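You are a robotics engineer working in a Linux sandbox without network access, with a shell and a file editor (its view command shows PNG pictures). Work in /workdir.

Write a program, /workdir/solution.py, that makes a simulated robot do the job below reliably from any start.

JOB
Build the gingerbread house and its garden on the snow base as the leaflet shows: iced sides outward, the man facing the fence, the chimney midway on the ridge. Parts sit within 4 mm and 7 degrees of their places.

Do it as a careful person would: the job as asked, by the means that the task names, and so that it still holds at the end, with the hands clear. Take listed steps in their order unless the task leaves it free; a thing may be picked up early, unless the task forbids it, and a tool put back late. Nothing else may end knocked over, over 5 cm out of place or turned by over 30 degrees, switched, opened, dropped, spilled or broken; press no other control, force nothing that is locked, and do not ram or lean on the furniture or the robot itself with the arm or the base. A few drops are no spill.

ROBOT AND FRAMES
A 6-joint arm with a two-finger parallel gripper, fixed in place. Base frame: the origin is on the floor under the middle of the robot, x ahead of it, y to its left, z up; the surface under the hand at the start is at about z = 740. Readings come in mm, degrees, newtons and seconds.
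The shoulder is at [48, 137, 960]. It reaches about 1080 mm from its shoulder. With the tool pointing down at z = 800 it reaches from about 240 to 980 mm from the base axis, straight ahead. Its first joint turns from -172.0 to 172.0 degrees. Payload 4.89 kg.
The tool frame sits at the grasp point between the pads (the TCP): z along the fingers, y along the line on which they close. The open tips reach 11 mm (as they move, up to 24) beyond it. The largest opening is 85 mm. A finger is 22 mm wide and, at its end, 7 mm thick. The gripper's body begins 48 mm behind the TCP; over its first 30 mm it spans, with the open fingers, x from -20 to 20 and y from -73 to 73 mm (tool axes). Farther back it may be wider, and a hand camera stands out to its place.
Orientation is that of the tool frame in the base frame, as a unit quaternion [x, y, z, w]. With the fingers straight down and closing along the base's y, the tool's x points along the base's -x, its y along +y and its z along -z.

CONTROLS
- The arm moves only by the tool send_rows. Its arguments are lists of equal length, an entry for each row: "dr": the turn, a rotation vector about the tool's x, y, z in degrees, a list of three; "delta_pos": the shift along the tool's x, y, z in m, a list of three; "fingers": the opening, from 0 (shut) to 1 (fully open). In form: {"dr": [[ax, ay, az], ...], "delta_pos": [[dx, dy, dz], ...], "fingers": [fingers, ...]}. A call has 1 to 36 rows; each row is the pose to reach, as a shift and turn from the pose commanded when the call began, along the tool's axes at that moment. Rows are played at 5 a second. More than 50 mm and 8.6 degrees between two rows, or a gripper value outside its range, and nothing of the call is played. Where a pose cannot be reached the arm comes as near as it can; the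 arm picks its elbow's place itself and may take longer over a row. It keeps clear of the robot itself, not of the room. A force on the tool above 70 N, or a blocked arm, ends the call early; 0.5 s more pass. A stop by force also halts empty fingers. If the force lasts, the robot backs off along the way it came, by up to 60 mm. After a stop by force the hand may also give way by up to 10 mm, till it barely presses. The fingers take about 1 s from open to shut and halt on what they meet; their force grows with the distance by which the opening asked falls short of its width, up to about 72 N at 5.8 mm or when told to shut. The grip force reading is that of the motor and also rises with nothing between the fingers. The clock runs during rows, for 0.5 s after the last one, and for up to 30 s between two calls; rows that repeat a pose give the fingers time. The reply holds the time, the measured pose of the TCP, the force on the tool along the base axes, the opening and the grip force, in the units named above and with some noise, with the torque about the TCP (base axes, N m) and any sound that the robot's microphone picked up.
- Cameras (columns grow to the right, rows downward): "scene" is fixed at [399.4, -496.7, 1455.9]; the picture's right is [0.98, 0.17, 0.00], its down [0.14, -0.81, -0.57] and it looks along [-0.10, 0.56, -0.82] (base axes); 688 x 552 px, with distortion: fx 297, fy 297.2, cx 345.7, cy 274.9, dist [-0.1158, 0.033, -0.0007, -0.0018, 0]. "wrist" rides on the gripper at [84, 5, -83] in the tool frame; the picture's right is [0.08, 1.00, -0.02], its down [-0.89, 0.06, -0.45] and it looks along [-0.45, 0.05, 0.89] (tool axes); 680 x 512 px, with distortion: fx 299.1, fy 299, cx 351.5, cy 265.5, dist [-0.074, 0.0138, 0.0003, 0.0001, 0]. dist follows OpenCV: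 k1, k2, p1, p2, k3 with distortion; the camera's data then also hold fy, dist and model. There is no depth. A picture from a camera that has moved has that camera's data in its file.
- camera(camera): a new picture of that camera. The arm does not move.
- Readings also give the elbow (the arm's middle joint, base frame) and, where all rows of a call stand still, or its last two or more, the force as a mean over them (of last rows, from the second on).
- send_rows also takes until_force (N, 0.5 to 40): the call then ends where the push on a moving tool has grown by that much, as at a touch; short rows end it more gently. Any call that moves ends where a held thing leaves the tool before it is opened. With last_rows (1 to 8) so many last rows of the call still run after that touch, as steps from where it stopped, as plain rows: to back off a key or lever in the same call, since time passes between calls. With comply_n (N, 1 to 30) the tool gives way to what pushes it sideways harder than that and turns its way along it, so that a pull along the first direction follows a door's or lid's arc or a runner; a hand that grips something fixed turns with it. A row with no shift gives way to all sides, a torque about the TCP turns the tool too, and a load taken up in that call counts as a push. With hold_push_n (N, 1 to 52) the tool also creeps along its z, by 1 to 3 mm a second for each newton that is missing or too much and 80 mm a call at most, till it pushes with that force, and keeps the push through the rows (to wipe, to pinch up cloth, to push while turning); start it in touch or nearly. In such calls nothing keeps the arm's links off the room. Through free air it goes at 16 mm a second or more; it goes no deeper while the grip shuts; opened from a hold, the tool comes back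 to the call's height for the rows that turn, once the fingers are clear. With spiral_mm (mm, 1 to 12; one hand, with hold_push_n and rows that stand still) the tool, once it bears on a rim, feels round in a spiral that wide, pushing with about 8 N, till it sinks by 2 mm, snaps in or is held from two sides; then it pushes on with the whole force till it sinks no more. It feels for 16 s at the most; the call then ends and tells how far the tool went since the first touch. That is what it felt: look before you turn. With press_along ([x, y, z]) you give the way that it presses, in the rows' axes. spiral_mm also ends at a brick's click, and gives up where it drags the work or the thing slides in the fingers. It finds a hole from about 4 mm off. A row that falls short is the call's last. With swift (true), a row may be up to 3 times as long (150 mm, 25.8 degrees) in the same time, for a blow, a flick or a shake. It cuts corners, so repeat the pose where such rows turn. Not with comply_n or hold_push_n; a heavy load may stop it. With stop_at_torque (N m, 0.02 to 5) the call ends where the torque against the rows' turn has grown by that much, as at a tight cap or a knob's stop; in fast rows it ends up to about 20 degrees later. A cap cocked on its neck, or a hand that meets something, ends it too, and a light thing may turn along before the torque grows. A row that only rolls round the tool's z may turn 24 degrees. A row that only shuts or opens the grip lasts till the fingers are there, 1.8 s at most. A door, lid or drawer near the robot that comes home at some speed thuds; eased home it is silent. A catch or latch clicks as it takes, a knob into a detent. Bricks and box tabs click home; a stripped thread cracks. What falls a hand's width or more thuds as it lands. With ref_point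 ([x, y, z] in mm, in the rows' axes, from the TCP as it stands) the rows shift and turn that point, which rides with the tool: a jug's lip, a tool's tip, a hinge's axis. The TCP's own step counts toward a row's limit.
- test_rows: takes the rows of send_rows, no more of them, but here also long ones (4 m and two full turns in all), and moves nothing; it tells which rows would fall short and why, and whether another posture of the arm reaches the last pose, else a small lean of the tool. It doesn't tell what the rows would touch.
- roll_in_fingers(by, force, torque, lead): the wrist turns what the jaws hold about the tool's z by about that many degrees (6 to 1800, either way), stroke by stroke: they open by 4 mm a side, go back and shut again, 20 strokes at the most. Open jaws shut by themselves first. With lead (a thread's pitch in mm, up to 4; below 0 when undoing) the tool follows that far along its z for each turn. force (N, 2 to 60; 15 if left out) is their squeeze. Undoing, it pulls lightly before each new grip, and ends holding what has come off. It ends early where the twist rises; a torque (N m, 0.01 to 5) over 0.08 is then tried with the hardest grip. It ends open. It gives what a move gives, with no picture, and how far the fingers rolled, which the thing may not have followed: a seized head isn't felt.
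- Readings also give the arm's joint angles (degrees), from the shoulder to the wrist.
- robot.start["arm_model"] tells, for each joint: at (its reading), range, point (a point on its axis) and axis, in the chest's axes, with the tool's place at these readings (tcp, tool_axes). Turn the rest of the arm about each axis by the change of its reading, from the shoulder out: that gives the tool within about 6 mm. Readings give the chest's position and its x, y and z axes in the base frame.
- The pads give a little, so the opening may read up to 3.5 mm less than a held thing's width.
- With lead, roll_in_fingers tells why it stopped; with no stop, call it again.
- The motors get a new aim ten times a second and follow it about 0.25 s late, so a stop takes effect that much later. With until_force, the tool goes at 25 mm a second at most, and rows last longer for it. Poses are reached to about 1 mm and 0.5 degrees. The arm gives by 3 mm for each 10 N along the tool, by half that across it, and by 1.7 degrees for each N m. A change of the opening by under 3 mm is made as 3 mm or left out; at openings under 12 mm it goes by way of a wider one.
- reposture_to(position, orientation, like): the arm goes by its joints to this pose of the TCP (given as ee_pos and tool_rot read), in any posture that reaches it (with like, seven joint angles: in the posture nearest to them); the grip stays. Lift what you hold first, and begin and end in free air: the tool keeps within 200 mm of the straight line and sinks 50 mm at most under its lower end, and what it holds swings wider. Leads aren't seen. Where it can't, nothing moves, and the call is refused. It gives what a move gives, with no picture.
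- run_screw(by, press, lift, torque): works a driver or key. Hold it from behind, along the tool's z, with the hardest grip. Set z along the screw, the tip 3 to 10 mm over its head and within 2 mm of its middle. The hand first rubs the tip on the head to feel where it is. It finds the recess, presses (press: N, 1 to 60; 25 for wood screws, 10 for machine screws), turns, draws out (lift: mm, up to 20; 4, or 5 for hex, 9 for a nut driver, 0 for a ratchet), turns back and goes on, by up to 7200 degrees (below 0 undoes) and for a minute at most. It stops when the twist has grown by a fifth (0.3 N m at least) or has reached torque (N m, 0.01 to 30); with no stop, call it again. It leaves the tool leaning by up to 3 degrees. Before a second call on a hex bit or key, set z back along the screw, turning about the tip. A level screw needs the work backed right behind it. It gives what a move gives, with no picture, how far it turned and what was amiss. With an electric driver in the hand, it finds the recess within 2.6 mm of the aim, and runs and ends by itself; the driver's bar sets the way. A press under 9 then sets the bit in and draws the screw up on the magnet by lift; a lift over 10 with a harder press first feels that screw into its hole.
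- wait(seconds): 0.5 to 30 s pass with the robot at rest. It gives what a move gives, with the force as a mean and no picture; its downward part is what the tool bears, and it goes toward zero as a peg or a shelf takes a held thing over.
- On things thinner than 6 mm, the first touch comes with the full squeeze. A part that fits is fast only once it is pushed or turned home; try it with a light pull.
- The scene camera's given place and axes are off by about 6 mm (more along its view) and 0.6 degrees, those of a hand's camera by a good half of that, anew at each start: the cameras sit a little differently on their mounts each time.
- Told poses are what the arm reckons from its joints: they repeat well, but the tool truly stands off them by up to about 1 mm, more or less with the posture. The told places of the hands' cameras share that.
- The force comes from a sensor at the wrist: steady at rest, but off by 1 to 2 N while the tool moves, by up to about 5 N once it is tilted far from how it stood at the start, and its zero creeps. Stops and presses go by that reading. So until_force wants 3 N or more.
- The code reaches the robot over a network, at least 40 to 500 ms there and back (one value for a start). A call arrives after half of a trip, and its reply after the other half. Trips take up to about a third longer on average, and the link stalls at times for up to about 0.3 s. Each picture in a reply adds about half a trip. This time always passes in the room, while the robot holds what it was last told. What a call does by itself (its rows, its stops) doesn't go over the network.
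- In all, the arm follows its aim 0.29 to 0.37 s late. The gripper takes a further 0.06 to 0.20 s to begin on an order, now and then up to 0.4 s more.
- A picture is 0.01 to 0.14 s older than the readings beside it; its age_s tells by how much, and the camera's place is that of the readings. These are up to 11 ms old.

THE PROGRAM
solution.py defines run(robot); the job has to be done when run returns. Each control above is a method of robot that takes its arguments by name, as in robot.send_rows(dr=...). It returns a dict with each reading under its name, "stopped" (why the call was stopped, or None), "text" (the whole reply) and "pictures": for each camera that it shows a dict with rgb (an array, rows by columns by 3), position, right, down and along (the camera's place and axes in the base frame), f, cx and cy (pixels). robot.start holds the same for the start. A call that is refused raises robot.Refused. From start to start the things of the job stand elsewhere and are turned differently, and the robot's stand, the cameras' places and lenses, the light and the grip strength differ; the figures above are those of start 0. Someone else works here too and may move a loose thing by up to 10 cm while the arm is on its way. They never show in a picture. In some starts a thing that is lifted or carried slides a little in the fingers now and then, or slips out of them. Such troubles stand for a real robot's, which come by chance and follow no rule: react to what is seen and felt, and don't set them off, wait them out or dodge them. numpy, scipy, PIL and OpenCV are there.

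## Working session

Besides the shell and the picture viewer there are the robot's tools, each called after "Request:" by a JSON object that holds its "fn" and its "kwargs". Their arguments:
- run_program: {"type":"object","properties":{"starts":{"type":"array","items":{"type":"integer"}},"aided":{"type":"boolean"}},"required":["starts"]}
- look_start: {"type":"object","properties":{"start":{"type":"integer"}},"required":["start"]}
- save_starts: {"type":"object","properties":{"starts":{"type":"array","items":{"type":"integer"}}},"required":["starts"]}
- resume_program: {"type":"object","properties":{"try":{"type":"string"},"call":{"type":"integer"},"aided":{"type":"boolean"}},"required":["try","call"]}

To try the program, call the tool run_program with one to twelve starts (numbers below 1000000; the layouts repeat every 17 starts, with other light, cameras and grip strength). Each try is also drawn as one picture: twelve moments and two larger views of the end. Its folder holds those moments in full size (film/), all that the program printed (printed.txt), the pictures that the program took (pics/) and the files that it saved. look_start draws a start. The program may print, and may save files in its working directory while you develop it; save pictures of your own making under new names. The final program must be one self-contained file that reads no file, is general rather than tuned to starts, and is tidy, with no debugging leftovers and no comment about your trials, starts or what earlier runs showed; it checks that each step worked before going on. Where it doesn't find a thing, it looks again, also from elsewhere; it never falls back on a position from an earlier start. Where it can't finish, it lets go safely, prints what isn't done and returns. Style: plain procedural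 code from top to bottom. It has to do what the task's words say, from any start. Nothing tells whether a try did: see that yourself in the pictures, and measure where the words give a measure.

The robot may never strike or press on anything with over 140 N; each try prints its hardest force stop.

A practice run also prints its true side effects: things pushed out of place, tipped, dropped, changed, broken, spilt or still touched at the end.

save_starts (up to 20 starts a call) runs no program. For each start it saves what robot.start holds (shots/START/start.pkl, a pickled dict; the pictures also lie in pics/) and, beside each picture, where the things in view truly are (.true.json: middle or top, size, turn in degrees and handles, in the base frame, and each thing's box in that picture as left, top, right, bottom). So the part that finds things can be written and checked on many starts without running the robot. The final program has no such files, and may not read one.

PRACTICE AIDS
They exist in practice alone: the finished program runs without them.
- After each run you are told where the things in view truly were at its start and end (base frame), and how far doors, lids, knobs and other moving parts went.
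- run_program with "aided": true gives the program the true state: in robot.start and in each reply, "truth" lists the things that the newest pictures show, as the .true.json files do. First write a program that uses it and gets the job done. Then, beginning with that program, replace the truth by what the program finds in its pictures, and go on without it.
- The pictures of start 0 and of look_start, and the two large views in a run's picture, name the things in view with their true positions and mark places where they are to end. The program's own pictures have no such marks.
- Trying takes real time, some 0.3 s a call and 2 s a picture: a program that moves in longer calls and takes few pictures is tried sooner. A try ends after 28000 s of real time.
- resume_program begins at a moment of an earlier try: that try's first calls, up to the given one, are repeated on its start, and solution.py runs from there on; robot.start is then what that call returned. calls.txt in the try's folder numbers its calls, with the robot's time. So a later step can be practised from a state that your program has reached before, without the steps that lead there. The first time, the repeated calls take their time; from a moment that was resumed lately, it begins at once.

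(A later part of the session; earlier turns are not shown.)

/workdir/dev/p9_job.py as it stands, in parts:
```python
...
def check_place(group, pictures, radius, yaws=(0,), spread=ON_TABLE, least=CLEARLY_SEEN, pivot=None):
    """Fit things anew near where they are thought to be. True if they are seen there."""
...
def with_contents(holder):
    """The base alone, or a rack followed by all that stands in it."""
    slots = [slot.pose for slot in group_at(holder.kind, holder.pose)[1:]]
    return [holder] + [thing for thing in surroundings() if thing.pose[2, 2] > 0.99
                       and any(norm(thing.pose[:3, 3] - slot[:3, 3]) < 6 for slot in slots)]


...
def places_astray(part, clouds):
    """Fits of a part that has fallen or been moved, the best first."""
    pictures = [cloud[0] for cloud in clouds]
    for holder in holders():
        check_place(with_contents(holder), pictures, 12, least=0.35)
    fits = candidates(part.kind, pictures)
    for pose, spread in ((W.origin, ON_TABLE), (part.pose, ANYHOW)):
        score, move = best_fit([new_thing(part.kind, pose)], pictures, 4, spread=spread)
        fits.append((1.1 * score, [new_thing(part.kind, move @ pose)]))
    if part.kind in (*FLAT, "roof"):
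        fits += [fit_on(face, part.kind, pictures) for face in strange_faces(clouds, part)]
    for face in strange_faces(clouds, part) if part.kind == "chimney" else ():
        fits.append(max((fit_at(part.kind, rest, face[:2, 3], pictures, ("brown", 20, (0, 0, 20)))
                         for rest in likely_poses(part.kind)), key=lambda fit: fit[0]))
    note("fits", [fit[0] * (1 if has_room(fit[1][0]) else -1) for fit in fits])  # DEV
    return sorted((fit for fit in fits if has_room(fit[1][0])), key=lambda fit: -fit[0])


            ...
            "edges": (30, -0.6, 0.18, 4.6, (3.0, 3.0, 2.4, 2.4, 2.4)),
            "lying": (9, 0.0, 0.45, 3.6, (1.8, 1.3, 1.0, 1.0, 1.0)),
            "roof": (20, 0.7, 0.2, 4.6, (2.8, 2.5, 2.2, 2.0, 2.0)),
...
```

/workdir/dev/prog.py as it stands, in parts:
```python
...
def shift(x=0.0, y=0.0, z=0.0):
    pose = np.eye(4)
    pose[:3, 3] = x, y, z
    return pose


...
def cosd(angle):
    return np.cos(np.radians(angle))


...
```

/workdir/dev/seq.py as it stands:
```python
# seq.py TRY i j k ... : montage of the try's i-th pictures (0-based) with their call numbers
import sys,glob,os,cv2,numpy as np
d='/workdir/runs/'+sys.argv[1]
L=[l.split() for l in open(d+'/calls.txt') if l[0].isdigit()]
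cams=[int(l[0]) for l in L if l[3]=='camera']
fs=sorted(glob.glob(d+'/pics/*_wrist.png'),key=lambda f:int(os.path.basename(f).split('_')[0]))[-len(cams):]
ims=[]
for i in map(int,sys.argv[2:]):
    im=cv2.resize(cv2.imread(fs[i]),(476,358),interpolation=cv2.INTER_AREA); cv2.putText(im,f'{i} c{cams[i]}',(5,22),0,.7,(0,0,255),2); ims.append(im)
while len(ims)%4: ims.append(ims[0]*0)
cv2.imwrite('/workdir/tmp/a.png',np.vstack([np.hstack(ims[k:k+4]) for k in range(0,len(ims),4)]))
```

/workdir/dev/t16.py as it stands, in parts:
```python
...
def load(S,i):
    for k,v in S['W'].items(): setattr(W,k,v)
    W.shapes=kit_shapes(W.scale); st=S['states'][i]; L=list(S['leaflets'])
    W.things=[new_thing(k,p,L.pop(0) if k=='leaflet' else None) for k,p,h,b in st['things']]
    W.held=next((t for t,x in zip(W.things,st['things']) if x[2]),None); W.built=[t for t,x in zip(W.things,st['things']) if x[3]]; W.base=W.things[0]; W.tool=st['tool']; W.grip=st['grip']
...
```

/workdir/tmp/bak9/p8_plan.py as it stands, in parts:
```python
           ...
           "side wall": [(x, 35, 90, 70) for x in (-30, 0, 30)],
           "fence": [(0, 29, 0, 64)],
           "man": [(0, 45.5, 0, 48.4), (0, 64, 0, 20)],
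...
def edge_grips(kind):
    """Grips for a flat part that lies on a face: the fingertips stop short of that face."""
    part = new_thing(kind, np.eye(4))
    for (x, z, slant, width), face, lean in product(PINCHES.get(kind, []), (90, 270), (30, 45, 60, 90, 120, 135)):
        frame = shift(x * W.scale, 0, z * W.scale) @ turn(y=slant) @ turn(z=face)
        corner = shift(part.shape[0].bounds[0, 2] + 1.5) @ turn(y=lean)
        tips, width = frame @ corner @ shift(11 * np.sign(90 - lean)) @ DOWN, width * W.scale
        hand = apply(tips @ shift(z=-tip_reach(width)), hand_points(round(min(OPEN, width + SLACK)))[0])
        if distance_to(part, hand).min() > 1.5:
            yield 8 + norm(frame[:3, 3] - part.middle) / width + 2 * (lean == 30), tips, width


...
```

```bash
cd /workdir; sed -n 126,164p runs/058_start299/log.txt | cut -c1-200; python3 dev/seq.py 058_start299 87 88 89 90 91 92; sed -n 222,470p dev/p9_job.py
```

```text
c292 p88 t648 == side wall 6.35 [-6.1 0.0 47.1] [23.7 39.5 123.9] [33.7 -31.9 38.4] 6.65
c297 p90 t660 check side wall 0.17 [3.1 -2.8 10.7 -0.5 -0.2 0.9] (0.17)
c297 p90 t660 TROUBLE the side wall is not where it was
c318 p100 t703 SEEK side wall [745.2 578.2 782.0 75.3 65.0 -74.7] [782.5 281.9 739.7 -56.4 -86.4 86.4]
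c318 p100 t703 check base 0.60 [-0.4 0.3 -0.0 0.1 -0.1 0.1]
c318 p100 t703 check wall rack 0.40 [0.0 -1.5 -0.5 0.0 0.0 0.1]
c318 p100 t703 check figure rack 0.58 [1.7 1.0 -0.4 -0.0 -0.0 -0.2]
c318 p100 t703 fits (0.20 0.16 0.12 0.00 -0.00 0.00 0.03 0.21 -0.04 -0.16 -0.40 -0.07)
c326 p104 t732 closer 0.15 [744.2 579.6 778.1 73.6 63.4 -74.6]
c335 p108 t756 closer 0.14 [876.7 693.1 739.7 -90.0 2.7 -2.7]
c335 p108 t756 find side wall (0.20 0.16 0.12) [876.7 693.1 739.7]
c347 p114 t784 closer (0.12 0.12 0.00 0.00)
c364 p122 t819 find side wall (0.23 0.17 0.14) [844.3 541.1 753.1]
c381 p130 t864 closer (0.24 0.24 0.15 0.15 0.08 0.09)
c398 p138 t899 find side wall (0.23 0.17 0.16) [844.3 541.1 753.1]
c416 p147 t946 closer (0.39 0.39 0.16 0.16 0.00 0.00)
c420 p149 t955 check side wall 0.38 [-1.2 3.7 -1.5 0.3 -0.1 -0.2]
c420 p149 t955 icing side wall 1.00
c420 p149 t955 upward 0.00 0.00
c420 p149 t955 DRAG side wall [24.7 4.0 -158.7] -200.00 0.00
c446 p159 t1029 SEEK side wall [648.7 545.5 756.5 65.8 -75.1 -75.0] [782.5 281.9 739.7 -56.4 -86.4 86.4]
c446 p159 t1029 check base 0.67 [-0.1 -0.2 0.4 -0.1 0.1 -0.1]
c446 p159 t1029 check wall rack 0.08 [8.2 -7.8 -0.1 -0.0 0.0 1.0]
c446 p159 t1029 check figure rack 0.55 [0.5 0.5 -0.2 -0.0 -0.0 -0.1]
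c446 p159 t1029 fits (0.30 0.21 -0.17 0.15 0.12 0.00 0.04 0.22 0.31 0.45 0.23 0.11)
c454 p163 t1068 closer 0.38 [625.0 539.7 747.6 -0.5 0.1 -85.4]
c463 p167 t1095 closer 0.30 [553.6 555.2 749.3 -74.6 67.9 -63.7]
c472 p171 t1116 closer 0.36 [895.4 965.6 739.8 -70.7 -67.0 67.0]
c472 p171 t1116 FOUND side wall 0.38 [624.6 542.6 749.7 -0.7 0.8 -85.3] T[-2.7 -77.2 -0.3]/89
c476 p173 t1130 check side wall 0.34 [2.3 -0.1 -0.4 0.7 1.8 1.1]
c476 p173 t1130 icing side wall 0.00
c476 p173 t1130 upward 0.17 1.00
c476 p173 t1130 == side wall 2.28 [0.0 0.0 29.2] [0.7 1.8 -62.6] [0.1 -0.0 -146.7] 6.65
c481 p175 t1139 check side wall 0.31 [-12.9 -0.1 -1.3 -1.4 1.6 0.5] (0.31)
c481 p175 t1139 TROUBLE the side wall is not where it was
c482 p175 t1141 REPLY stopped in row 3: the held thing left the tool; the commanded pose is  {} [-0.3 -0.1 -0.4]
c482 p175 t1141 TROUBLE the arm was stopped on its way
c482 p175 t1141 TROUBLE GIVEN UP side wall
c485 p176 t1147 end
            "chimney": (20, -1.5, 0.3, 4.6, (2.8, 2.8, 2.4, 2.0, 2.0)),
            "gumdrop": (15, 0.55, 0.15, 2.7, (0.9, 0.9, 0.5, 0.5, 0.5)),
            "pop": (16, 0.8, 0.17, 3.3, (1.1, 0.75, 0.45, 0.45, 0.45)),
            "touch": (12, 0.6, 0.15, 2.4, (0.4, 0.4, 0.4, 0.4, 0.4))}
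NARROWEST = 5.32


def close_on(kind, width):
    """Close the fingers, by tries and only as hard as needed. True if they hold the part.

    The jaws miss the opening asked by up to a millimetre, and two too many crush a biscuit.
    On the thinnest parts they miss alike each time, unless they make idle strokes in between.
    """
    tries, first, more, most, forces = SQUEEZES.get(kind.split()[-1], SQUEEZES["faces" if width < 10 else "edges"])
    grasp, play = W.aim, W.opening - 12 if width < 10 else 1.5
    for count in range(tries):
        for opening in (13, 8.3) * min(count, 8) if width < 6.4 else ():
            set_fingers(opening)
        short = min(first + count * more, most)
        W.opening = min(OPEN, max(12, width + 3, width - short + 3.5) + count * 0.618 % 1 * play)
        follow([grasp @ shift(z=-1)] * 2)
        W.opening = max(width - short, NARROWEST)
        follow([grasp] * 4)
        note("closing", short, W.width, W.squeeze)  # DEV
        if W.squeeze >= np.interp(count, (0, 2, 6, 13, 26), forces):
            return width - 6 < W.width < width + 4
    return False


def take_hold(part, grasp, width):
    """Bring the open fingers round a part and close them. True if they hold it.

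    Beside a lying biscuit they feel for the ground, and rise by as much as their tips will sink in closing.
    """
    if width < 10 or not lies_flat(part):
        return glide(grasp, until_force=6) and close_on(part.kind, width)
    if not glide(shift(z=2) @ grasp, until_force=6):
        return False
    set_fingers(width + SLACK)
    sinking = (tip_reach(W.opening) - tip_reach(width)) * grasp[2, 2]
    glide(shift(z=-5 - sinking) @ grasp, 0.5, until_force=3)
    note("ground", (W.tool - grasp)[2, 3], (W.aim - grasp)[2, 3], sinking, W.force)  # DEV
    return glide(shift(z=0.7 + sinking) @ W.aim) and close_on("lying", width)


def pick(plan):
    """Look at a part from two sides, grip it as planned and lift it."""
    part, rack = plan.part, rack_of(plan.part)
    stance = min(twins(part.kind, part.pose), key=lambda twin: gap(twin, plan.start)[1])
    opening = roomiest_opening(plan.start @ plan.grip, plan.width)
    ready = backed_off(plan.start @ plan.grip, part, opening)
    pictures = pictures_from([second_view(ready, part)], opening)
    set_fingers(opening)
    travel(ready)
    pictures.append(take_picture())
    if rack and not check_place(with_contents(rack), pictures, 12):
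        if relocate(rack):
            raise Trouble(f"the {rack.kind} has been moved")
        set_fingers(opening)
        travel(ready)
    if not refit(part, pictures):
        give_up_on(part)
        raise Trouble(f"the {part.kind} is not where it was")
    note("before", truth_gap(part))  # DEV
    grasps = [twin @ inv(stance) @ plan.start @ plan.grip for twin in twins(part.kind, part.pose)]
    grasp = min(grasps, key=lambda pose: gap(pose, ready)[1])
    if max(gap(grasp, plan.start @ plan.grip)) > 8:
        raise Trouble(f"the {part.kind} lies otherwise than it seemed")
    ready, W.origin = backed_off(grasp, part, opening), part.pose
    if glide(ready @ shift(z=8)) and take_hold(part, grasp, plan.width):
        W.held, W.grip, W.held_width = part, plan.grip @ inv(grasp) @ W.tool, plan.width
        note("gripped", plan.width, W.width, W.squeeze, six(inv(grasp) @ W.tool))  # DEV
        way = way_out(part.kind, part.pose)
        if glide(shift(*18 * way) @ grasp, until_force=15) and glide(shift(*32 * way) @ grasp):
            return
        raise Trouble(f"the {part.kind} did not come up")
    note("blocked", W.force, W.width, six(inv(grasp) @ W.tool))  # DEV
    set_fingers(opening)
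    glide(ready)
    give_up_on(part)
    raise Trouble(f"the fingers did not get hold of the {part.kind}")


def still_held():
    """Whether the fingers feel the part. A light hold takes several readings; a sweet may be seen instead."""
    if W.squeeze > 0.4 or np.mean([W.robot.wait(seconds=0.5)["finger_force"] for _ in range(6)]) > 0.17:
        return True
    ball = new_thing(W.held.kind, W.tool @ inv(W.grip), W.held.shape[:1])
    spread = (1.5, 0.5, 1.5, 0.1, 0.1, 0.1)
    return is_round(ball.kind) and refine([ball], [take_picture()], spread, (), W.tool, 8)[1] > 0.55


def check_grip(picture, place):
    """Correct the grip by the look of the held part, and make sure that it still suits the place.

    A biscuit that is seen edge on tells too little.
    """
    if not still_held():
        raise Trouble(f"the {W.held.kind} slipped out")
    note("in hand", W.width, W.squeeze, truth_gap(W.held))  # DEV
    if W.held_width > 10:
        part = new_thing(W.held.kind, W.tool @ np.diag([1, min(1, W.width / W.held_width), 1, 1]) @ inv(W.grip))
        downward = W.tool[:3, :3] @ (-W.tool[2, :3] * (1, 0, 1))
        pads, sway = W.tool @ shift(z=tip_reach(W.width) - 7), 0.3 if part.kind in ("roof", "chimney") else 3
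        turns = [nudged(pads, (0, 0, 0, 0, angle, 0)) for angle in (range(-45, 46, 3) if part.kind in FLAT else [0])]
        slide = search([part], [picture], turns, np.arange(0, 16)[:, None] * downward, surroundings())[0][1]
        fits = []
        for start, trust in ((np.eye(4), 1.0), (slide, 0.9)):
            move, share = refine(moved([part], start), [picture], (0.7, 0.3, 0.7, sway, 1.5, sway),
                                 surroundings(), start @ pads, 8)
            fits.append((trust * share, move @ start))
        share, move = max(fits, key=lambda fit: fit[0])
        if share > CLEARLY_SEEN:
            carry([W.held], move)
            W.grip = inv(W.held.pose) @ W.tool
        note("regrip", share, six(inv(pads) @ move @ pads), truth_gap(W.held))  # DEV
    if gap(W.aim, over(place, 0))[1] > 6 and np.isinf(
            pose_cost(over(place, 4), W.held_width, way_out(W.held.kind, place), surroundings())):
        raise Trouble(f"the {W.held.kind} has turned too far in the fingers")


# ---------------------------------------------------------------- setting a part in

HOVER = 24.0
PROBES = ((0, 0), (2.4, 0), (-2.4, 0), (4.8, 0), (-4.8, 0), (1.2, 2.2), (1.2, -2.2), (-1.2, 2.2), (-1.2, -2.2))


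def engagement(kind, holder):
    """How far a part goes from its first touch till it is home."""
    return ({"roof": 14, "upper tree": 55}.get(kind, 11.5) if holder is W.base else 10) * W.scale


def last_slide(kind):
    """How much of its way a part may slide by itself, where the fingertips can't follow."""
    return 4.0 if "gumdrop" in kind else 7.0 if kind == "upper tree" else 0.0


def over(place, height):
    """The tool's pose that holds the part so far short of a place."""
    return shift(*height * way_out(W.held.kind, place)) @ place @ W.grip


def height_over(place):
    return (W.tool @ inv(W.grip) - place)[:3, 3] @ way_out(W.held.kind, place)


def steady_force():
    take_reading(W.robot.wait(seconds=0.5))
    return W.force


def touch_down(place, force=3.5):
    """Lower the held part toward a place till it meets something. Returns how far short it is."""
    glide(over(place, -1 if is_round(W.held.kind) else -3), 1, until_force=force)
    if not still_held():
        raise Trouble(f"the {W.held.kind} slipped out")
    note("left", six(inv(place) @ W.tool @ inv(W.grip)), W.force)  # DEV
    return height_over(place)


def feel_slide(place, depth):
    """Stand a biscuit beside its slot, which levels it and tells how far it has slid in the fingers."""
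    rim = shift(z=depth) @ place
    beside = max((rim @ shift(y=side) for side in (-6, 6)),
                 key=lambda pose: room_at(over(pose, 10)) + 20 * reachable(over(pose, 0)))
    glide(over(beside, max(5, height_over(rim))))
    slide = touch_down(beside) + 0.3
    note("SLID", slide)  # DEV
    glide(over(beside, slide + 6))
    if slide > HOVER - 2:
        raise Trouble(f"something is in the way of the {W.held.kind}")
    W.grip = inv(place) @ over(place, slide)
    if W.held_width > 10:
        check_grip(take_picture(), place)


def corner_first(place, depth):
    """Poses that dip a corner of a biscuit's foot into its slot, lead it to the slot's end and level the foot.

    Set straight down, a corner may catch on the rim and turn the biscuit in the fingers.
    """
    frame = turn(z=atand(place[1, 1], place[0, 1]) - 90)
    points = apply(inv(frame) @ place, W.held.shape[0].edges[:, 0])
    foot = points[points[:, 2] < points[:, 2].min() + 1.5]
    middle, length = (foot.min(axis=0) + foot.max(axis=0)) / 2, np.ptp(foot[:, 0])
    ways = []
    for side, share in product((-1, 1), (1, 0.7, 0)):
        corner, dip = frame @ shift(*middle) @ shift(side * length / 2), share * min(5.0, length / 6)
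        tilt, lead = side * atand(dip, length), side * 2.2 * np.sign(share)
        end = lead * (0.6 if W.held_width > 10 else 1)
        stages = (-lead, 5, tilt), (-lead, -dip, tilt), (end, -dip, tilt), (end, -0.65 * depth, -0.2 * tilt)
        poses = [corner @ shift(along, 0, depth + height) @ turn(y=angle) @ inv(corner) @ place @ W.grip
                 for along, height, angle in stages]
        room = min(min(clearance(pose, W.width, surroundings()), room_at(shift(z=10) @ pose))
                   - 9 * (not reachable(pose)) for pose in poses)
        ways.append((3 * min(room, 1) + share + W.dice.random() / 10, poses))
    note("way", [way[0] for way in ways], (-1, -.7, 0, 1, .7, 0)[np.argmax([way[0] for way in ways])])  # DEV
    return max(ways, key=lambda way: way[0])[1]


def slot_in(place, depth):
    """Lower a biscuit into its slot by touch, trying to either side of it if need be. True if it went in."""
    for aside in (0, 1.3, -1.3, 2.6, -2.6):
        spot = place @ shift(y=aside)
        feel_slide(place, depth)
        above, dipped, at_the_end, levelled = corner_first(spot, depth)
        glide(above)
        free = steady_force()
        if glide(dipped, 1, until_force=4.5) and (steady_force() - free)[2] < 2.6:
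            note("dipped", (W.force - free) @ place[:3, :3])  # DEV
            glide(at_the_end, 1)
            note("at end", (W.force - free) @ place[:3, :3])  # DEV
            follow(line(W.aim, levelled, 3, 0.8), until_force=7)
            note("levelled", (W.force - free) @ place[:3, :3])  # DEV
            if (steady_force() - free)[2] < 3 and touch_down(spot, 6) < 2:
                return True
        note("PROBE missed", (W.force - free) @ place[:3, :3], height_over(spot))  # DEV
        glide(shift(z=depth + 8 - height_over(spot)) @ W.aim)
    return False


def slide_on(place, depth):
    """Lower an upper tree half onto the lower one, trying spots round it if need be. True if it went on."""
    for probe in sorted(PROBES[:1] + PROBES, key=norm):
        spot = place @ shift(*np.multiply(probe, 0.55))
        glide(over(spot, depth + HOVER))
        if touch_down(spot, float(np.clip(2 * W.squeeze, 5, 9))) < 21 * W.scale:
            return True
        glide(over(spot, depth + HOVER))
    return False


def set_on(place, _):
    return touch_down(place, 4) < 8


def ease_past(place, depth, limit):
    """Lower a part past the rim by millimetres, as long as it bears less than the limit. True if it passed."""
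    free = None
    for height in np.arange(depth + 4, depth - 4.5, -1):
        glide(over(place, height))
        force = steady_force()
        free = force if free is None else free
        note("ease", height, force - free)  # DEV
        if (force - free) @ place[:3, 2] > limit:
            glide(over(place, depth + 4))
            note("PROBE missed")  # DEV
            return False
    return True
```

View /workdir/tmp/a.png

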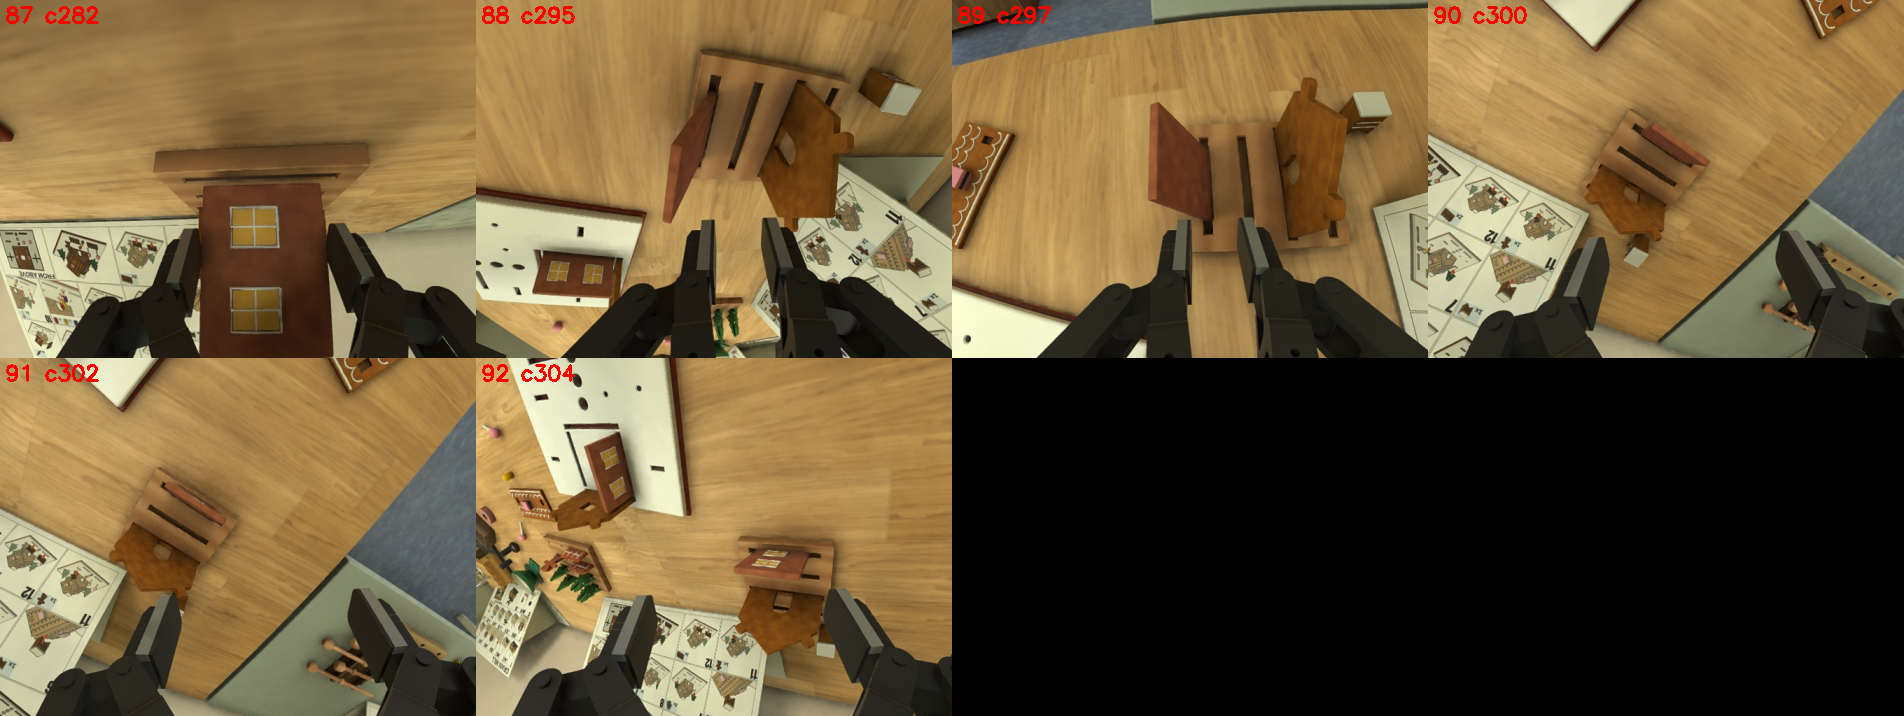

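```bash
cd /workdir && ls runs/058_start299/pics | sed -n 170,186p; sed -n 288,300p runs/058_start299/calls.txt | cut -c1-220; cat dev/x27.py; cat dev/hooks.py | head -80
```

```text
293_wrist.png
295_wrist.json
295_wrist.png
297_wrist.json
297_wrist.png
300_wrist.json
300_wrist.png
317_wrist.json
317_wrist.png
323_wrist.json
323_wrist.png
337_wrist.json
337_wrist.png
339_wrist.json
339_wrist.png
342_wrist.json
342_wrist.png
288 642.0 s send_rows
289 643.2 s wait
290 645.3 s send_rows
291 647.2 s send_rows
292 648.5 s send_rows
293 653.4 s send_rows
294 655.7 s send_rows
295 655.9 s camera
296 659.6 s send_rows
297 659.8 s camera
298 666.0 s send_rows
299 668.3 s send_rows
300 668.5 s camera
# lay some flat parts on the table before their step
def lay_flat(step):
    part = spare_parts(W.steps[step][0])[0]
    if not rack_of(part): return True
    plan = plan_move([part], list(table_places(part))[-1])
    note("DROP lay", part.kind, plan is not None)
    if plan: pick(plan); set_down(None, plan.end)
    return True
def short(work, *details):
    for _ in range(5):
        try:
            free_the_hand()
            while W.astray:
                seek(W.astray[0]); del W.astray[0]
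            if work(*details): return True
        except (Trouble, ValueError, W.robot.Refused) as trouble:
            note("TROUBLE", trouble)
    return False
def build():
    rng = np.random.default_rng(int(abs(W.base.pose[0, 3]) * 100))
    chosen = [18, 16, rng.choice([0, 3]), 8, 10, 2]
    for step in (0, 1, 2, 3, 7, 8, 9, 10, 16, 17, 18):
        if step in chosen: short(lay_flat, step)
        if not short(do_step, step): note("TROUBLE GIVEN UP", W.steps[step][0]); print('given up', W.steps[step][0]); W.astray = []; break
    W.steps = []


# ---- dev hooks
import pickle as _pk, time as _time, traceback as _tb
np.set_printoptions(precision=1, suppress=True, linewidth=200)
_LOG = []; _PICS = []; _STATES = []; _CALLS = []
def _fmt(a):
    if isinstance(a, (float, np.floating)): return '%.2f' % a
    if isinstance(a, (list, tuple)): return '(' + ' '.join(map(_fmt, a)) + ')'
    if isinstance(a, np.ndarray): return '[' + ' '.join('%.1f' % x for x in a.ravel()) + ']'
    return str(a)
def six(p): return np.r_[p[:3, 3], rotvec(p)]
def truth_gap(thing):
    T = [t for t in (_PICS[-1]['truth'] or [] if _PICS else []) if thing.kind.split()[-1] in t['name'] and thing.kind.split()[0] in t['name']]
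    if not T: return 'T?'
    m = middle_of(thing); t = min(T, key=lambda t: norm(t['centre'] - m))
    return 'T' + _fmt((t['centre'] - m) @ thing.pose[:3, :3]) + '/%.0f' % (t['tilt'] - np.degrees(np.arccos(min(1, thing.pose[2, 2]))))
def note(*a):
    s = 'c%d p%d t%.0f ' % (getattr(W, 'calls', 0), len(_PICS), getattr(W, 't', 0)) + ' '.join(map(_fmt, a))
    if not hasattr(W, 'calls'):
        if getattr(W, 'verbose', 0): print(s)
        return
    _LOG.append(s)
    _STATES.append(dict(text=s, pics=len(_PICS), tool=W.tool, grip=getattr(W, 'grip', None), things=[(t.kind, t.pose, t is W.held, any(t is b for b in W.built.values())) for t in W.things]))
class _Spy:
    def __init__(s, r): s.r = r; s.start = r.start; s.Refused = r.Refused; W.calls = 0
    def __getattr__(s, k):
        def f(**kw):
            W.calls += 1; r = getattr(s.r, k)(**kw); W.t = r.get('t', getattr(W, 't', 0))
            if k == 'camera':
                p = dict(r['pictures'][kw['camera']]); p.pop('rgb')
                _PICS.append(dict(pic=p, cam=kw['camera'], tool=W.tool, width=W.width, truth=r.get('truth'), call=W.calls))
            else:
                _CALLS.append((W.calls, {q: v for q, v in kw.items() if q not in ('dr', 'delta_pos', 'fingers')}, {q: v for q, v in r.items() if q not in ('pictures', 'truth', 'text')}))
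                ex = {q: r[q] for q in r if q not in s.start and q not in ('mean force', 'truth') and not q.startswith(('joints allow', 'stopped in', 'stops so'))}
                hp = ex.pop('hardest press of base, trunk or arm so far', None)
                if hp != getattr(W, 'hp', None): W.hp = hp; note('TROUBLE PRESS', hp); print('PRESS', hp, W.calls)
                if ex or (r['stopped'] and 'as was asked' not in r['stopped']): note('REPLY', (r['stopped'] or '')[:70], str(ex)[:150], np.array(r['wrist_force']))
            return r
        return f
_run = run
def run(robot):
    t0 = _time.time(); c0 = _time.process_time()
    try: _run(_Spy(robot))
    except Exception: note('CRASH', _tb.format_exc()); print(_tb.format_exc()[-600:])
    finally:
        open('log.txt', 'w').write('\n'.join(_LOG) + '\n')
        keep = {k: getattr(W, k, None) for k in ('mount', 'mount_error', 'scale', 'table', 'white', 'clutter', 'heights', 'spots')}
        _pk.dump(dict(pics=_PICS, states=_STATES, calls=_CALLS, W=keep, leaflets=[t.shape for t in W.things if t.kind == 'leaflet']), open('state.pkl', 'wb'))
        print('real %.0f cpu %.0f troubles %d' % (_time.time() - t0, _time.process_time() - c0, sum('TROUBLE' in l for l in _LOG)))
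```

```bash
cd /workdir && cat > dev/t75.py <<'E'
import pickle,sys,numpy as np
sys.path.insert(0,'dev')
class U(pickle.Unpickler):
    def find_class(s,m,n):
        try: return super().find_class(m,n)
        except Exception: 
            import types; return types.SimpleNamespace
S=U(open(f'runs/{sys.argv[1]}/state.pkl','rb')).load()
for i in range(int(sys.argv[2]),int(sys.argv[3])):
    p=S['pics'][i]
    print(i,p['call'],[(t['name'],np.round(t['centre']).tolist(),t.get('yaw',t.get('turn'))) for t in (p['truth'] or []) if any(k in t['name'] for k in sys.argv[4:])])
E
python3 dev/t75.py 058_start299 84 92 rack side; python3 - <<'E'
import pickle
S=pickle.load(open('/workdir/runs/058_start299/state.pkl','rb'))
for c,kw,r in S['calls']:
    if 286<=c<=296: print(c,kw,r['ee_pos'],r['wrist_force'],r['grip_width'],r['finger_force'],r['stopped'])
E
```

```text
84 258 [('side wall', [751.0, 269.0, 739.0], 114.0), ('side wall', [581.0, 363.0, 774.0], 162.0)]
85 260 [('side wall', [751.0, 269.0, 739.0], 114.0), ('side wall', [581.0, 363.0, 774.0], 162.0)]
86 277 [('side wall', [742.0, 545.0, 822.0], 21.0), ('side wall', [581.0, 363.0, 774.0], 162.0)]
87 282 [('side wall', [735.0, 546.0, 801.0], 175.0), ('side wall', [581.0, 363.0, 774.0], 162.0)]
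88 295 [('side wall', [723.0, 546.0, 787.0], -8.0), ('side wall', [581.0, 363.0, 774.0], 162.0)]
89 297 [('side wall', [723.0, 546.0, 787.0], -8.0), ('side wall', [581.0, 363.0, 774.0], 162.0)]
90 300 [('side wall', [723.0, 546.0, 787.0], -8.0), ('side wall', [581.0, 363.0, 774.0], 162.0)]
91 302 [('side wall', [723.0, 546.0, 787.0], -8.0), ('side wall', [581.0, 363.0, 774.0], 162.0)]
286 {'seconds': 0.5} [723.5, 550.0, 793.1] [0.0, -0.6, -0.9] 66.0 1.4 None
287 {} [724.1, 553.3, 792.4] [0.6, -0.8, -2.2] 66.0 1.8 None
288 {'until_force': 7} [723.5, 549.0, 788.5] [0.5, 0.5, -0.7] 65.6 1.7 None
289 {'seconds': 0.5} [723.4, 549.0, 788.5] [0.6, -0.1, -1.1] 65.6 1.9 None
290 {'until_force': 6} [722.9, 548.4, 782.9] [0.2, -0.2, -1.2] 65.6 2.0 None
291 {} [722.9, 548.4, 782.9] [0.5, -0.1, -2.5] 84.4 0.1 None
292 {} [702.7, 552.3, 803.8] [0.4, -0.1, -2.7] 84.4 0.0 None
293 {} [735.0, 557.2, 887.6] [0.0, -0.1, -0.9] 84.4 0.1 None
294 {} [735.1, 557.3, 887.6] [-0.5, -0.1, -0.8] 24.4 0.0 None
296 {} [729.9, 474.6, 847.5] [-1.4, 0.4, 0.0] 24.4 0.0 None
```

```bash
cd /workdir && awk '{c=substr($1,2)+0; if (c>=470 && c<=590) print}' runs/058_start301/log.txt | cut -c1-170; echo; grep -E "tree" runs/054_start301/log.txt | cut -c1-170 | head -30; sed -n 1,60p dev/p8_plan.py
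```

```text
c475 p125 t994 closer 0.56 [573.6 116.6 733.4 -88.0 -12.6 13.6]
c475 p125 t994 FOUND lower tree 0.56 [572.9 116.0 735.2 -89.3 -12.9 12.9] T[1.7 1.2 2.5]/0
c475 p125 t994 == PARK lower tree figure rack 11.97 43.17 [0.0 0.0 1.0] [-5.0 -44.8 -82.9] [44.7 1.5 -1.4]
c480 p127 t1008 check lower tree 0.41 [1.9 0.8 1.5 -0.2 -0.3 6.1] (0.41)
c480 p127 t1008 before T[0.0 0.3 1.0]/-0
c484 p127 t1015 ground 1.26 1.26 0.98 [1.6 -0.8 -0.3]
c487 p127 t1018 closing 0.00 43.20 0.10
c489 p127 t1021 closing 0.45 43.20 0.10
c491 p127 t1024 closing 0.90 42.10 0.70
c493 p127 t1027 closing 1.35 42.30 0.10
c495 p127 t1030 closing 1.80 41.20 0.00
c497 p127 t1032 closing 2.25 41.20 0.00
c499 p127 t1035 closing 2.70 41.20 0.00
c501 p127 t1038 closing 3.15 40.00 0.10
c503 p127 t1041 closing 3.60 40.00 0.10
c503 p127 t1041 blocked [1.5 -0.9 -0.5] 40.00 [1.4 0.4 -2.4 -0.0 -0.1 0.0]
c505 p127 t1044 TROUBLE the fingers did not get hold of the lower tree
c526 p137 t1083 SEEK lower tree [574.3 118.0 734.4 -90.3 -8.4 17.9] [574.3 118.0 734.4 -90.3 -8.4 17.9]
c526 p137 t1083 check base 0.68 [-0.1 0.1 0.1 0.0 0.0 0.0]
c526 p137 t1083 check wall rack 0.54 [-0.5 0.3 -0.3 -0.1 -0.1 -0.1]
c526 p137 t1083 check figure rack 0.51 [-0.1 0.0 0.4 0.2 0.1 -0.0]
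c526 p137 t1083 fits (0.51 -0.64 0.66 0.60 0.60 -0.60)
c534 p141 t1107 closer 0.56 [571.5 115.7 733.6 -88.7 -13.0 13.2]
c534 p141 t1107 FOUND lower tree 0.56 [571.8 115.1 735.2 -89.2 -13.7 13.7] T[1.4 1.2 2.6]/0
c534 p141 t1107 == PARK lower tree figure rack 11.98 43.17 [0.0 0.0 1.0] [-4.1 -44.9 -84.2] [44.9 1.5 -1.4]
c539 p143 t1120 check lower tree 0.47 [1.2 3.1 1.0 1.5 -0.0 1.1] (0.47)
c539 p143 t1120 before T[0.2 1.2 1.6]/0
c543 p143 t1128 ground -3.09 -3.09 0.99 [1.2 -0.5 0.0]
c546 p143 t1132 closing 0.00 43.70 1.40
c548 p143 t1135 closing 0.45 43.70 1.50
c550 p143 t1138 closing 0.90 43.20 2.20
c550 p143 t1138 gripped 43.17 43.20 2.20 [-0.8 0.6 0.7 0.1 -0.0 -0.1]
c554 p144 t1147 in hand 43.20 2.10 T[1.5 -0.1 -2.8]/1
c554 p144 t1147 regrip 0.63 [4.1 -0.1 3.6 0.1 -5.6 1.1] T[1.8 -0.8 1.5]/-4
c554 p144 t1147 check figure rack 0.27 [0.3 -0.7 0.1 0.0 0.0 -0.2]
c557 p144 t1156 left [0.4 0.0 -1.8 -0.2 -0.3 -0.1] [1.3 -0.5 0.7]
c557 p144 t1156 SLID -1.51
c559 p145 t1157 in hand 43.20 2.00 T[1.4 -1.0 0.1]/6
c559 p145 t1157 regrip 0.67 [1.0 0.2 0.6 -0.3 0.9 -0.4] T[1.1 -1.4 1.3]/5
c559 p145 t1157 way (4.05 3.72 3.01 4.00 3.72 3.05) -1
c563 p145 t1163 PROBE missed [0.1 0.2 2.7] 8.64
c566 p145 t1168 left [-0.3 0.3 -1.8 -0.2 0.0 -0.0] [1.5 0.7 2.0]
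c566 p145 t1168 SLID -1.48
c568 p146 t1169 in hand 43.20 2.40 T[1.4 -2.0 -0.4]/4
c568 p146 t1169 regrip 0.75 [0.9 -0.0 1.0 0.7 0.1 0.3] T[1.5 -2.1 1.0]/4
c568 p146 t1169 way (4.01 3.80 3.10 4.06 3.78 3.00) 1
c572 p146 t1176 dipped [-0.0 -0.2 2.4]
c573 p146 t1178 at end [-1.9 -0.1 3.0]
c574 p146 t1181 levelled [0.4 -0.2 0.5]
c582 p146 t1191 TROUBLE the lower tree slipped out

c554 p125 t1035 == lower tree 1.70 [0.0 0.0 36.2] [-0.4 0.1 88.4] [-0.1 -0.2 99.0] 5.75
c560 p127 t1052 check lower tree 0.55 [0.1 -0.1 -0.1 0.1 0.0 0.1]
c616 p131 t1151 placed lower tree 0.65 2.03 0.59 T[0.1 -0.6 -0.2]/-0 (0.65 0.55 0.54)
c616 p131 t1151 DROP lay lower tree True
c622 p133 t1168 check lower tree 0.48 [-0.5 -0.4 -0.1 0.0 0.0 -2.7]
c655 p144 t1231 SEEK lower tree [570.9 127.3 733.9 -44.7 -6.5 15.8] [837.3 -115.5 734.7 -0.2 0.0 -109.9]
c663 p148 t1250 FOUND lower tree 0.55 [573.6 116.0 734.7 -89.3 -13.3 13.3] T[1.0 0.7 1.7]/0
c663 p148 t1250 == lower tree 19.02 [-0.0 -6.0 48.7] [-6.7 -44.6 -80.5] [44.5 6.5 -6.9] 31.26
c668 p150 t1261 check lower tree 0.49 [0.8 2.5 0.4 1.2 0.1 0.7] (0.49)
c700 p155 t1321 placed lower tree 0.74 2.58 1.39 T[-1.8 0.3 -0.4]/-0 (0.74 0.62 0.62)
c700 p155 t1321 == upper tree 4.77 [0.0 0.0 50.5] [-0.2 0.1 81.5] [-0.1 -0.2 8.8] 5.75
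c706 p157 t1341 check upper tree 0.58 [-0.4 0.2 -0.1 0.1 -0.0 0.9]
c768 p161 t1461 placed upper tree 0.62 1.52 0.32 T[0.5 0.1 0.0]/-0 (0.62 0.52 0.52)
c768 p161 t1461 DROP lay upper tree True
c773 p163 t1473 check upper tree 0.59 [-0.2 0.2 -0.1 0.1 -0.0 0.3]
c846 p174 t1599 SEEK upper tree [570.8 128.0 733.9 -44.7 -6.5 15.8] [811.8 -197.8 734.5 -0.6 -0.3 -106.5]
c854 p178 t1622 FOUND upper tree 0.53 [571.7 122.5 734.7 -89.3 -12.8 12.8] T[1.1 0.7 1.1]/0
c854 p178 t1622 == upper tree 12.14 [-0.0 -2.4 11.2] [1.0 -30.0 88.0] [-35.3 51.9 48.1] 43.15
c859 p180 t1634 check upper tree 0.51 [0.0 1.2 -0.0 2.4 -0.5 0.0] (0.51)
c886 p184 t1702 placed upper tree 0.63 1.86 1.92 T[0.6 0.3 -0.5]/-0 (0.63 0.53 0.53)


# ---------------------------------------------------------------- grips

# How much wider than a part the fingers open at the least.
SLACK = 8.0

# Where a flat part can be pinched by its edges: x, z, the slant of the closing line, and the width.
PINCHES = {"window gable": [(-33, 55, 0, 44), (33, 55, 0, 44)],
           "door gable": [(-33.75, 39, 0, 42.5), (33.75, 39, 0, 42.5)],
           "side wall": [(x, 35, 90, 70) for x in (-30, 0, 30)],
           "fence": [(0, 31.5, 0, 64)],
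           "man": [(0, 33.5, 0, 21), (0, 64, 0, 20)],
           "lower tree": [(0, 57.5, 0, 32.6), (0, 40, 0, 45)],
           "upper tree": [(0, 40, 0, 32), (0, 22.3, 0, 45)]}


def edge_grips(kind):
    """Grips for a flat part that lies on a face: the fingertips stop short of that face."""
    part = new_thing(kind, np.eye(4))
    for (x, z, slant, width), face, lean in product(PINCHES.get(kind, []), (90, 270), (30, 45, 60, 90, 120, 135)):
        frame = shift(x * W.scale, 0, z * W.scale) @ turn(y=slant) @ turn(z=face)
        corner = shift(part.shape[0].bounds[0, 2] + 1.5, 0, -3.5 * cosd(lean)) @ turn(y=lean)
        tips, width = frame @ corner @ shift(11 * np.sign(90 - lean)) @ DOWN, width * W.scale
        hand = apply(tips @ shift(z=-tip_reach(width)), hand_points(round(min(OPEN, width + SLACK)))[0])
        if distance_to(part, hand).min() > 1.5:
            yield 8 + norm(frame[:3, 3] - part.middle) / width + 2 * (lean == 30), tips, width


def face_grips(kind, spin):
    """Grips on the two faces of a part or of its knob, cap or ball; a wide, centred hold costs least."""
    handle = new_thing(kind, np.eye(4), [W.shapes[kind][kind in ("roof", "chimney")]])
    frame = shift(*handle.middle) @ turn(z=spin)
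    half = abs(apply(inv(frame), edge_points(handle.shape))).max(axis=0)
    face = disc_of_shifts(norm(half), max(1.0, half.max() / 20), np.eye(3)[::2])
    face = face[distance_to(handle, apply(frame, face + (0, half[1] - 0.5, 0))) < 0.1]
    tips = disc_of_shifts(norm(half) + 8, 2.5 + half.max() / 14, np.eye(3)[::2])
    if is_round(kind):
        face = face[abs(face[:, 0]) < 0.1][3:-3]
    body = apply(inv(frame), edge_points(W.shapes[kind]))
    body = body[abs(body[:, 1]) > half[1] + 1.5]
    for lean, tip in product([*range(-90, 91, 15), *range(120, 241, 30)], tips):
        fingers = shift(*tip) @ turn(y=lean) @ DOWN
        across, _, along = ((face - tip) @ fingers[:3, :3]).T
        touched = (abs(across) < 9.5) & (along < -1) & (along > -37)
        if touched.sum() < min(3, len(face)) or along[abs(across) < 20].min() < -45:
            continue
        beside = (body - tip) @ fingers[:3, :3]
        if ((abs(beside[:, 0]) < 13 + 9 * (beside[:, 2] < -36)) & (beside[:, 2] < 2)).any():
            continue
        patch = np.c_[across, along][touched]
        spread = norm(patch - patch.mean(axis=0)).mean() + (3 if is_round(kind) else 0.5)
        lever = half[0] + abs(face[touched, 0].mean())
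        cost = 0.5 * lever / spread + (patch[:, 0].mean() / 6) ** 2 + 8 / (1 - patch[:, 1].mean())
        yield cost + abs(lean) / 40, frame @ fingers, 2 * half[1]


def righting_grips():
    """Slanting grips on a gumdrop with which the fingers clear the table both when it lies and when it stands."""
    for lean, side in product((35, 45, 55), (0, 180)):
```

```bash
cd /workdir && grep -E "closing" runs/058_start291/log.txt | awk '$7>12' | head -20; awk '{c=substr($1,2)+0; if (c>=580 && c<=730) print}' runs/058_start291/log.txt | grep -vE "check|closer|fits" | cut -c1-150 | head -70; cat runs/058_start291/printed.txt | tail -8
```

```text
c584 p157 t1253 FOUND upper tree 0.58 [443.5 555.6 743.1 -81.0 -46.6 46.6] T[0.4 -0.9 1.1]/0
c584 p157 t1253 == upper tree 12.20 [0.0 3.9 10.6] [-1.1 -45.0 91.5] [-23.1 39.9 56.5] 47.34
c589 p159 t1264 before T[0.6 -0.9 2.4]/0
c593 p159 t1272 ground -2.77 -2.77 0.99 [-0.6 -0.5 2.3]
c596 p159 t1276 closing 0.00 47.70 1.40
c598 p159 t1279 closing 0.45 47.70 1.10
c600 p159 t1282 REPLY stopped in row 4: the held thing left the tool; the commanded pose is  {} [-0.7 -0.1 1.8]
c600 p159 t1282 closing 0.90 46.80 0.10
c602 p159 t1285 closing 1.35 45.60 0.10
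c604 p159 t1287 closing 1.80 45.60 0.10
c606 p159 t1290 closing 2.25 45.60 0.00
c608 p159 t1293 closing 2.70 44.70 0.10
c610 p159 t1296 closing 3.15 44.70 0.10
c612 p159 t1298 closing 3.60 44.10 1.60
c612 p159 t1298 gripped 47.34 44.10 1.60 [1.0 0.6 0.1 -0.1 -0.2 0.2]
c616 p160 t1307 in hand 44.10 1.50 T[-0.7 0.3 1.8]/-0
c616 p160 t1307 regrip 0.51 [0.2 0.1 0.2 1.3 1.0 1.1] T[0.0 0.3 1.6]/-2
c621 p160 t1329 left [-0.3 0.0 -2.9 0.2 0.1 -0.4] [-1.6 1.6 0.0]
c629 p163 t1347 placed upper tree 0.42 1.16 2.47 T[-1.0 0.4 0.6]/-0 (0.42 0.35 0.34)
c629 p163 t1347 DROP lay man True
c634 p165 t1364 before T[-0.2 -0.1 0.8]/-0
c638 p165 t1370 closing 0.50 7.20 2.50
c640 p165 t1374 closing 0.60 7.20 4.50
c640 p165 t1374 gripped 7.36 7.20 4.50 [-0.4 0.3 -0.6 -0.1 -0.1 0.1]
c644 p166 t1382 in hand 7.20 4.20 T[-1.1 -1.0 0.9]/-0
c646 p166 t1390 left [0.7 1.1 -0.7 -0.1 -0.1 -0.2] [-1.2 1.7 -0.2]
c669 p176 t1433 SEEK man [431.1 593.6 742.5 -16.4 -57.2 138.2] [693.8 48.1 743.3 0.1 0.3 94.6]
c677 p180 t1467 FOUND man 0.62 [433.4 596.6 743.6 -31.2 -109.3 109.3] T[-0.7 -0.4 -1.1]/0
c681 p182 t1476 icing man 2.00
c681 p182 t1476 == man 15.08 [-0.0 -3.1 53.2] [29.1 7.5 166.8] [59.1 13.0 -7.5] 21.04
c686 p184 t1488 before T[-0.6 -0.4 -1.3]/0
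c690 p184 t1496 ground -2.15 -2.15 0.55 [-0.7 0.8 0.1]
c693 p184 t1500 REPLY stopped in row 4: the held thing left the tool; the commanded pose is  {} [-0.3 1.2 -0.8]
c693 p184 t1500 closing 0.00 27.60 1.30
c695 p184 t1503 closing 0.45 21.30 0.60
c697 p184 t1506 closing 0.90 20.70 2.60
c697 p184 t1506 gripped 21.04 20.70 2.60 [-1.0 0.4 0.3 0.2 -0.1 -0.1]
c701 p185 t1515 in hand 20.70 2.80 T[0.9 1.1 -0.2]/-0
c701 p185 t1515 regrip 0.54 [0.1 -0.0 0.5 1.8 0.1 -0.0] T[0.3 0.8 0.1]/-1
c704 p185 t1523 left [-0.9 -0.2 0.1 -0.1 0.3 0.0] [-0.2 1.2 0.4]
c704 p185 t1523 SLID 0.37
c706 p186 t1524 in hand 20.70 2.40 T[-0.0 0.0 0.1]/1
c706 p186 t1524 regrip 0.54 [-0.4 0.1 -0.2 0.3 -0.7 -0.8] T[-0.2 -0.3 -0.4]/-0
c706 p186 t1524 way (4.03 3.77 3.06 4.06 3.72 3.04) 1
c710 p186 t1531 dipped [-0.1 0.5 0.3]
c711 p186 t1533 at end [-0.1 0.8 0.2]
c712 p186 t1536 levelled [0.6 0.4 -0.2]
c714 p186 t1540 left [-0.2 -0.0 -1.4 0.1 -0.2 0.4] [-0.6 0.6 2.6]
c722 p189 t1554 placed man 0.58 0.59 1.51 T[-0.2 0.1 0.5]/-0 (0.58 0.48 0.48)
c722 p189 t1554 == fence 1.11 [0.0 0.0 10.2] [-0.2 -0.1 -4.3] [0.0 0.1 7.9] 67.33
c726 p191 t1565 before T[0.5 -0.3 1.7]/-0
c730 p191 t1571 closing -0.60 68.40 0.00
The house and its garden are built.
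real 2567 cpu 226 troubles 0
```

```bash
cd /workdir && mkdir -p tmp/bak10 && cp dev/p[1-9]*.py tmp/bak10/ && python3 - <<'E'
import re
p='dev/p8_plan.py'; s=open(p).read()
s=s.replace('[(-33.75, 39, 0, 42.5), (33.75, 39, 0, 42.5)]','[(-33.75, 34, 0, 42.5), (33.75, 34, 0, 42.5)]')
s=s.replace('"fence": [(0, 31.5, 0, 64)]','"fence": [(0, 29, 0, 64)]')
s=s.replace('(0, 33.5, 0, 21)','(0, 32, 0, 21.6)')
s=s.replace('[(0, 57.5, 0, 32.6), (0, 40, 0, 45)]','[(0, 57.5, 0, 32.6), (0, 55.2, 0, 32.6), (0, 40, 0, 45), (0, 38, 0, 45)]')
s=s.replace('shift(part.shape[0].bounds[0, 2] + 1.5, 0, -3.5 * cosd(lean))','shift(part.shape[0].bounds[0, 2] + 1.5)')
open(p,'w').write(s)
p='dev/p9_job.py'; s=open(p).read()
s=s.replace('(1.8, 1.3, 1.0, 1.0, 1.0)','(2.2, 1.6, 1.2, 1.2, 1.2)')
s=s.replace('check_place(with_contents(holder), pictures, 12, least=0.35)','check_place(with_contents(holder), pictures, 24, least=0.35)')
open(p,'w').write(s)
E
diff -r tmp/bak10 dev | grep -v "^Only"; grep -n "def best_fit" -A28 dev/p3_vision.py dev/p4_finding.py
```

```text
diff -r tmp/bak10/p8_plan.py dev/p8_plan.py
10c10
<            "door gable": [(-33.75, 39, 0, 42.5), (33.75, 39, 0, 42.5)],
---
>            "door gable": [(-33.75, 34, 0, 42.5), (33.75, 34, 0, 42.5)],
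12,14c12,14
<            "fence": [(0, 31.5, 0, 64)],
<            "man": [(0, 33.5, 0, 21), (0, 64, 0, 20)],
<            "lower tree": [(0, 57.5, 0, 32.6), (0, 40, 0, 45)],
---
>            "fence": [(0, 29, 0, 64)],
>            "man": [(0, 32, 0, 21.6), (0, 64, 0, 20)],
>            "lower tree": [(0, 57.5, 0, 32.6), (0, 55.2, 0, 32.6), (0, 40, 0, 45), (0, 38, 0, 45)],
23c23
<         corner = shift(part.shape[0].bounds[0, 2] + 1.5, 0, -3.5 * cosd(lean)) @ turn(y=lean)
---
>         corner = shift(part.shape[0].bounds[0, 2] + 1.5) @ turn(y=lean)
diff -r tmp/bak10/p9_job.py dev/p9_job.py
137c137
<         check_place(with_contents(holder), pictures, 12, least=0.35)
---
>         check_place(with_contents(holder), pictures, 24, least=0.35)
220c220
<             "lying": (9, 0.0, 0.45, 3.6, (1.8, 1.3, 1.0, 1.0, 1.0)),
---
>             "lying": (9, 0.0, 0.45, 3.6, (2.2, 1.6, 1.2, 1.2, 1.2)),
```

```bash
cd /workdir && grep -n "def best_fit" -A22 dev/p*.py | grep -v prog.py | cut -c1-190; cat dev/build.sh; dev/build.sh final && python3 dev/lint.py; wc solution.py; python3 -c "import solution"; cp solution.py tmp/final3.py; grep -n "note(\|DEV" solution.py
```

```text
dev/p5_things.py:230:def best_fit(group, pictures, radius, yaws=(0,), spread=ON_TABLE, pivot=None, besides=()):
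dev/p5_things.py-231-    """Fit things anew, within a radius and some turns. Returns the score and the move."""
dev/p5_things.py-232-    pivot = shift(*middle_of(group[0])) if pivot is None else pivot
dev/p5_things.py-233-    others = without(W.things, [*group, *besides])
dev/p5_things.py-234-    moves = [pivot @ turn(z=yaw) @ inv(pivot) for yaw in yaws]
dev/p5_things.py-235-    shifts = disc_of_shifts(radius, np.interp(radius, (4, 10, 60), (1, 2, 4.5)), pivot[:3, :2].T)
dev/p5_things.py-236-    fits = []
dev/p5_things.py-237-    for _, move in search(group, pictures[:3], moves, shifts, others, 2 + (radius > 4))[:4]:
dev/p5_things.py-238-        nudge, share = refine(moved(group, move), pictures, spread, others, move @ pivot)
dev/p5_things.py-239-        emptied = len(group) <= len(RACKED.get(group[0].kind, []))
dev/p5_things.py-240-        colour = 0.6 if emptied else colour_fit(moved(group, nudge @ move), pictures, others)
dev/p5_things.py-241-        fits.append((share * np.sqrt(colour), nudge @ move))
dev/p5_things.py-242-    return max(fits, key=lambda fit: fit[0])
dev/p5_things.py-243-
dev/p5_things.py-244-
dev/p5_things.py-245-def fit_at(kind, rest, place, pictures, other_spot=None):
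dev/p5_things.py-246-    """The best fit of a resting thing with its spot near a place: its score and its group."""
dev/p5_things.py-247-    _, radius, spot = other_spot or SPOTS[kind]
dev/p5_things.py-248-    rest = shift(z=floor_height(place)) @ rest
dev/p5_things.py-249-    spot = apply(rest, np.multiply(spot, W.scale))
dev/p5_things.py-250-    pivot = shift(*place, spot[2])
dev/p5_things.py-251-    group = group_at(kind, shift(*place - spot[:2]) @ rest)
dev/p5_things.py-252-    pictures = best_pictures(pictures, pivot[:3, 3], W.things, 5)
--
#!/bin/bash
# dev build keeps '# DEV' lines and appends dev/hooks.py; "final" strips them
cd /workdir && cat dev/p[0-9]*.py dev/hooks.py > dev/prog.py
if [ "$1" = final ]; then cat dev/p[0-9]*.py | grep -v '# DEV$' > solution.py; else cat dev/prog.py "$@" > solution.py; fi
unused top ['run']
unused grips_for {'scale'}
W ['aim', 'astray', 'base', 'built', 'clutter', 'dice', 'force', 'grip', 'heights', 'held', 'held_width', 'mirages', 'mount', 'mount_error', 'opening', 'origin', 'overview', 'picture', 'robot', 'scale', 'shapes', 'spots', 'squeeze', 'steps', 'table', 'things', 'tool', 'track', 'white', 'width'] unused set()
long [] note [] 2466
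no doc ['reachable', 'take_reading', 'set_fingers', 'take_picture']
  2465  14904 116843 solution.py
```

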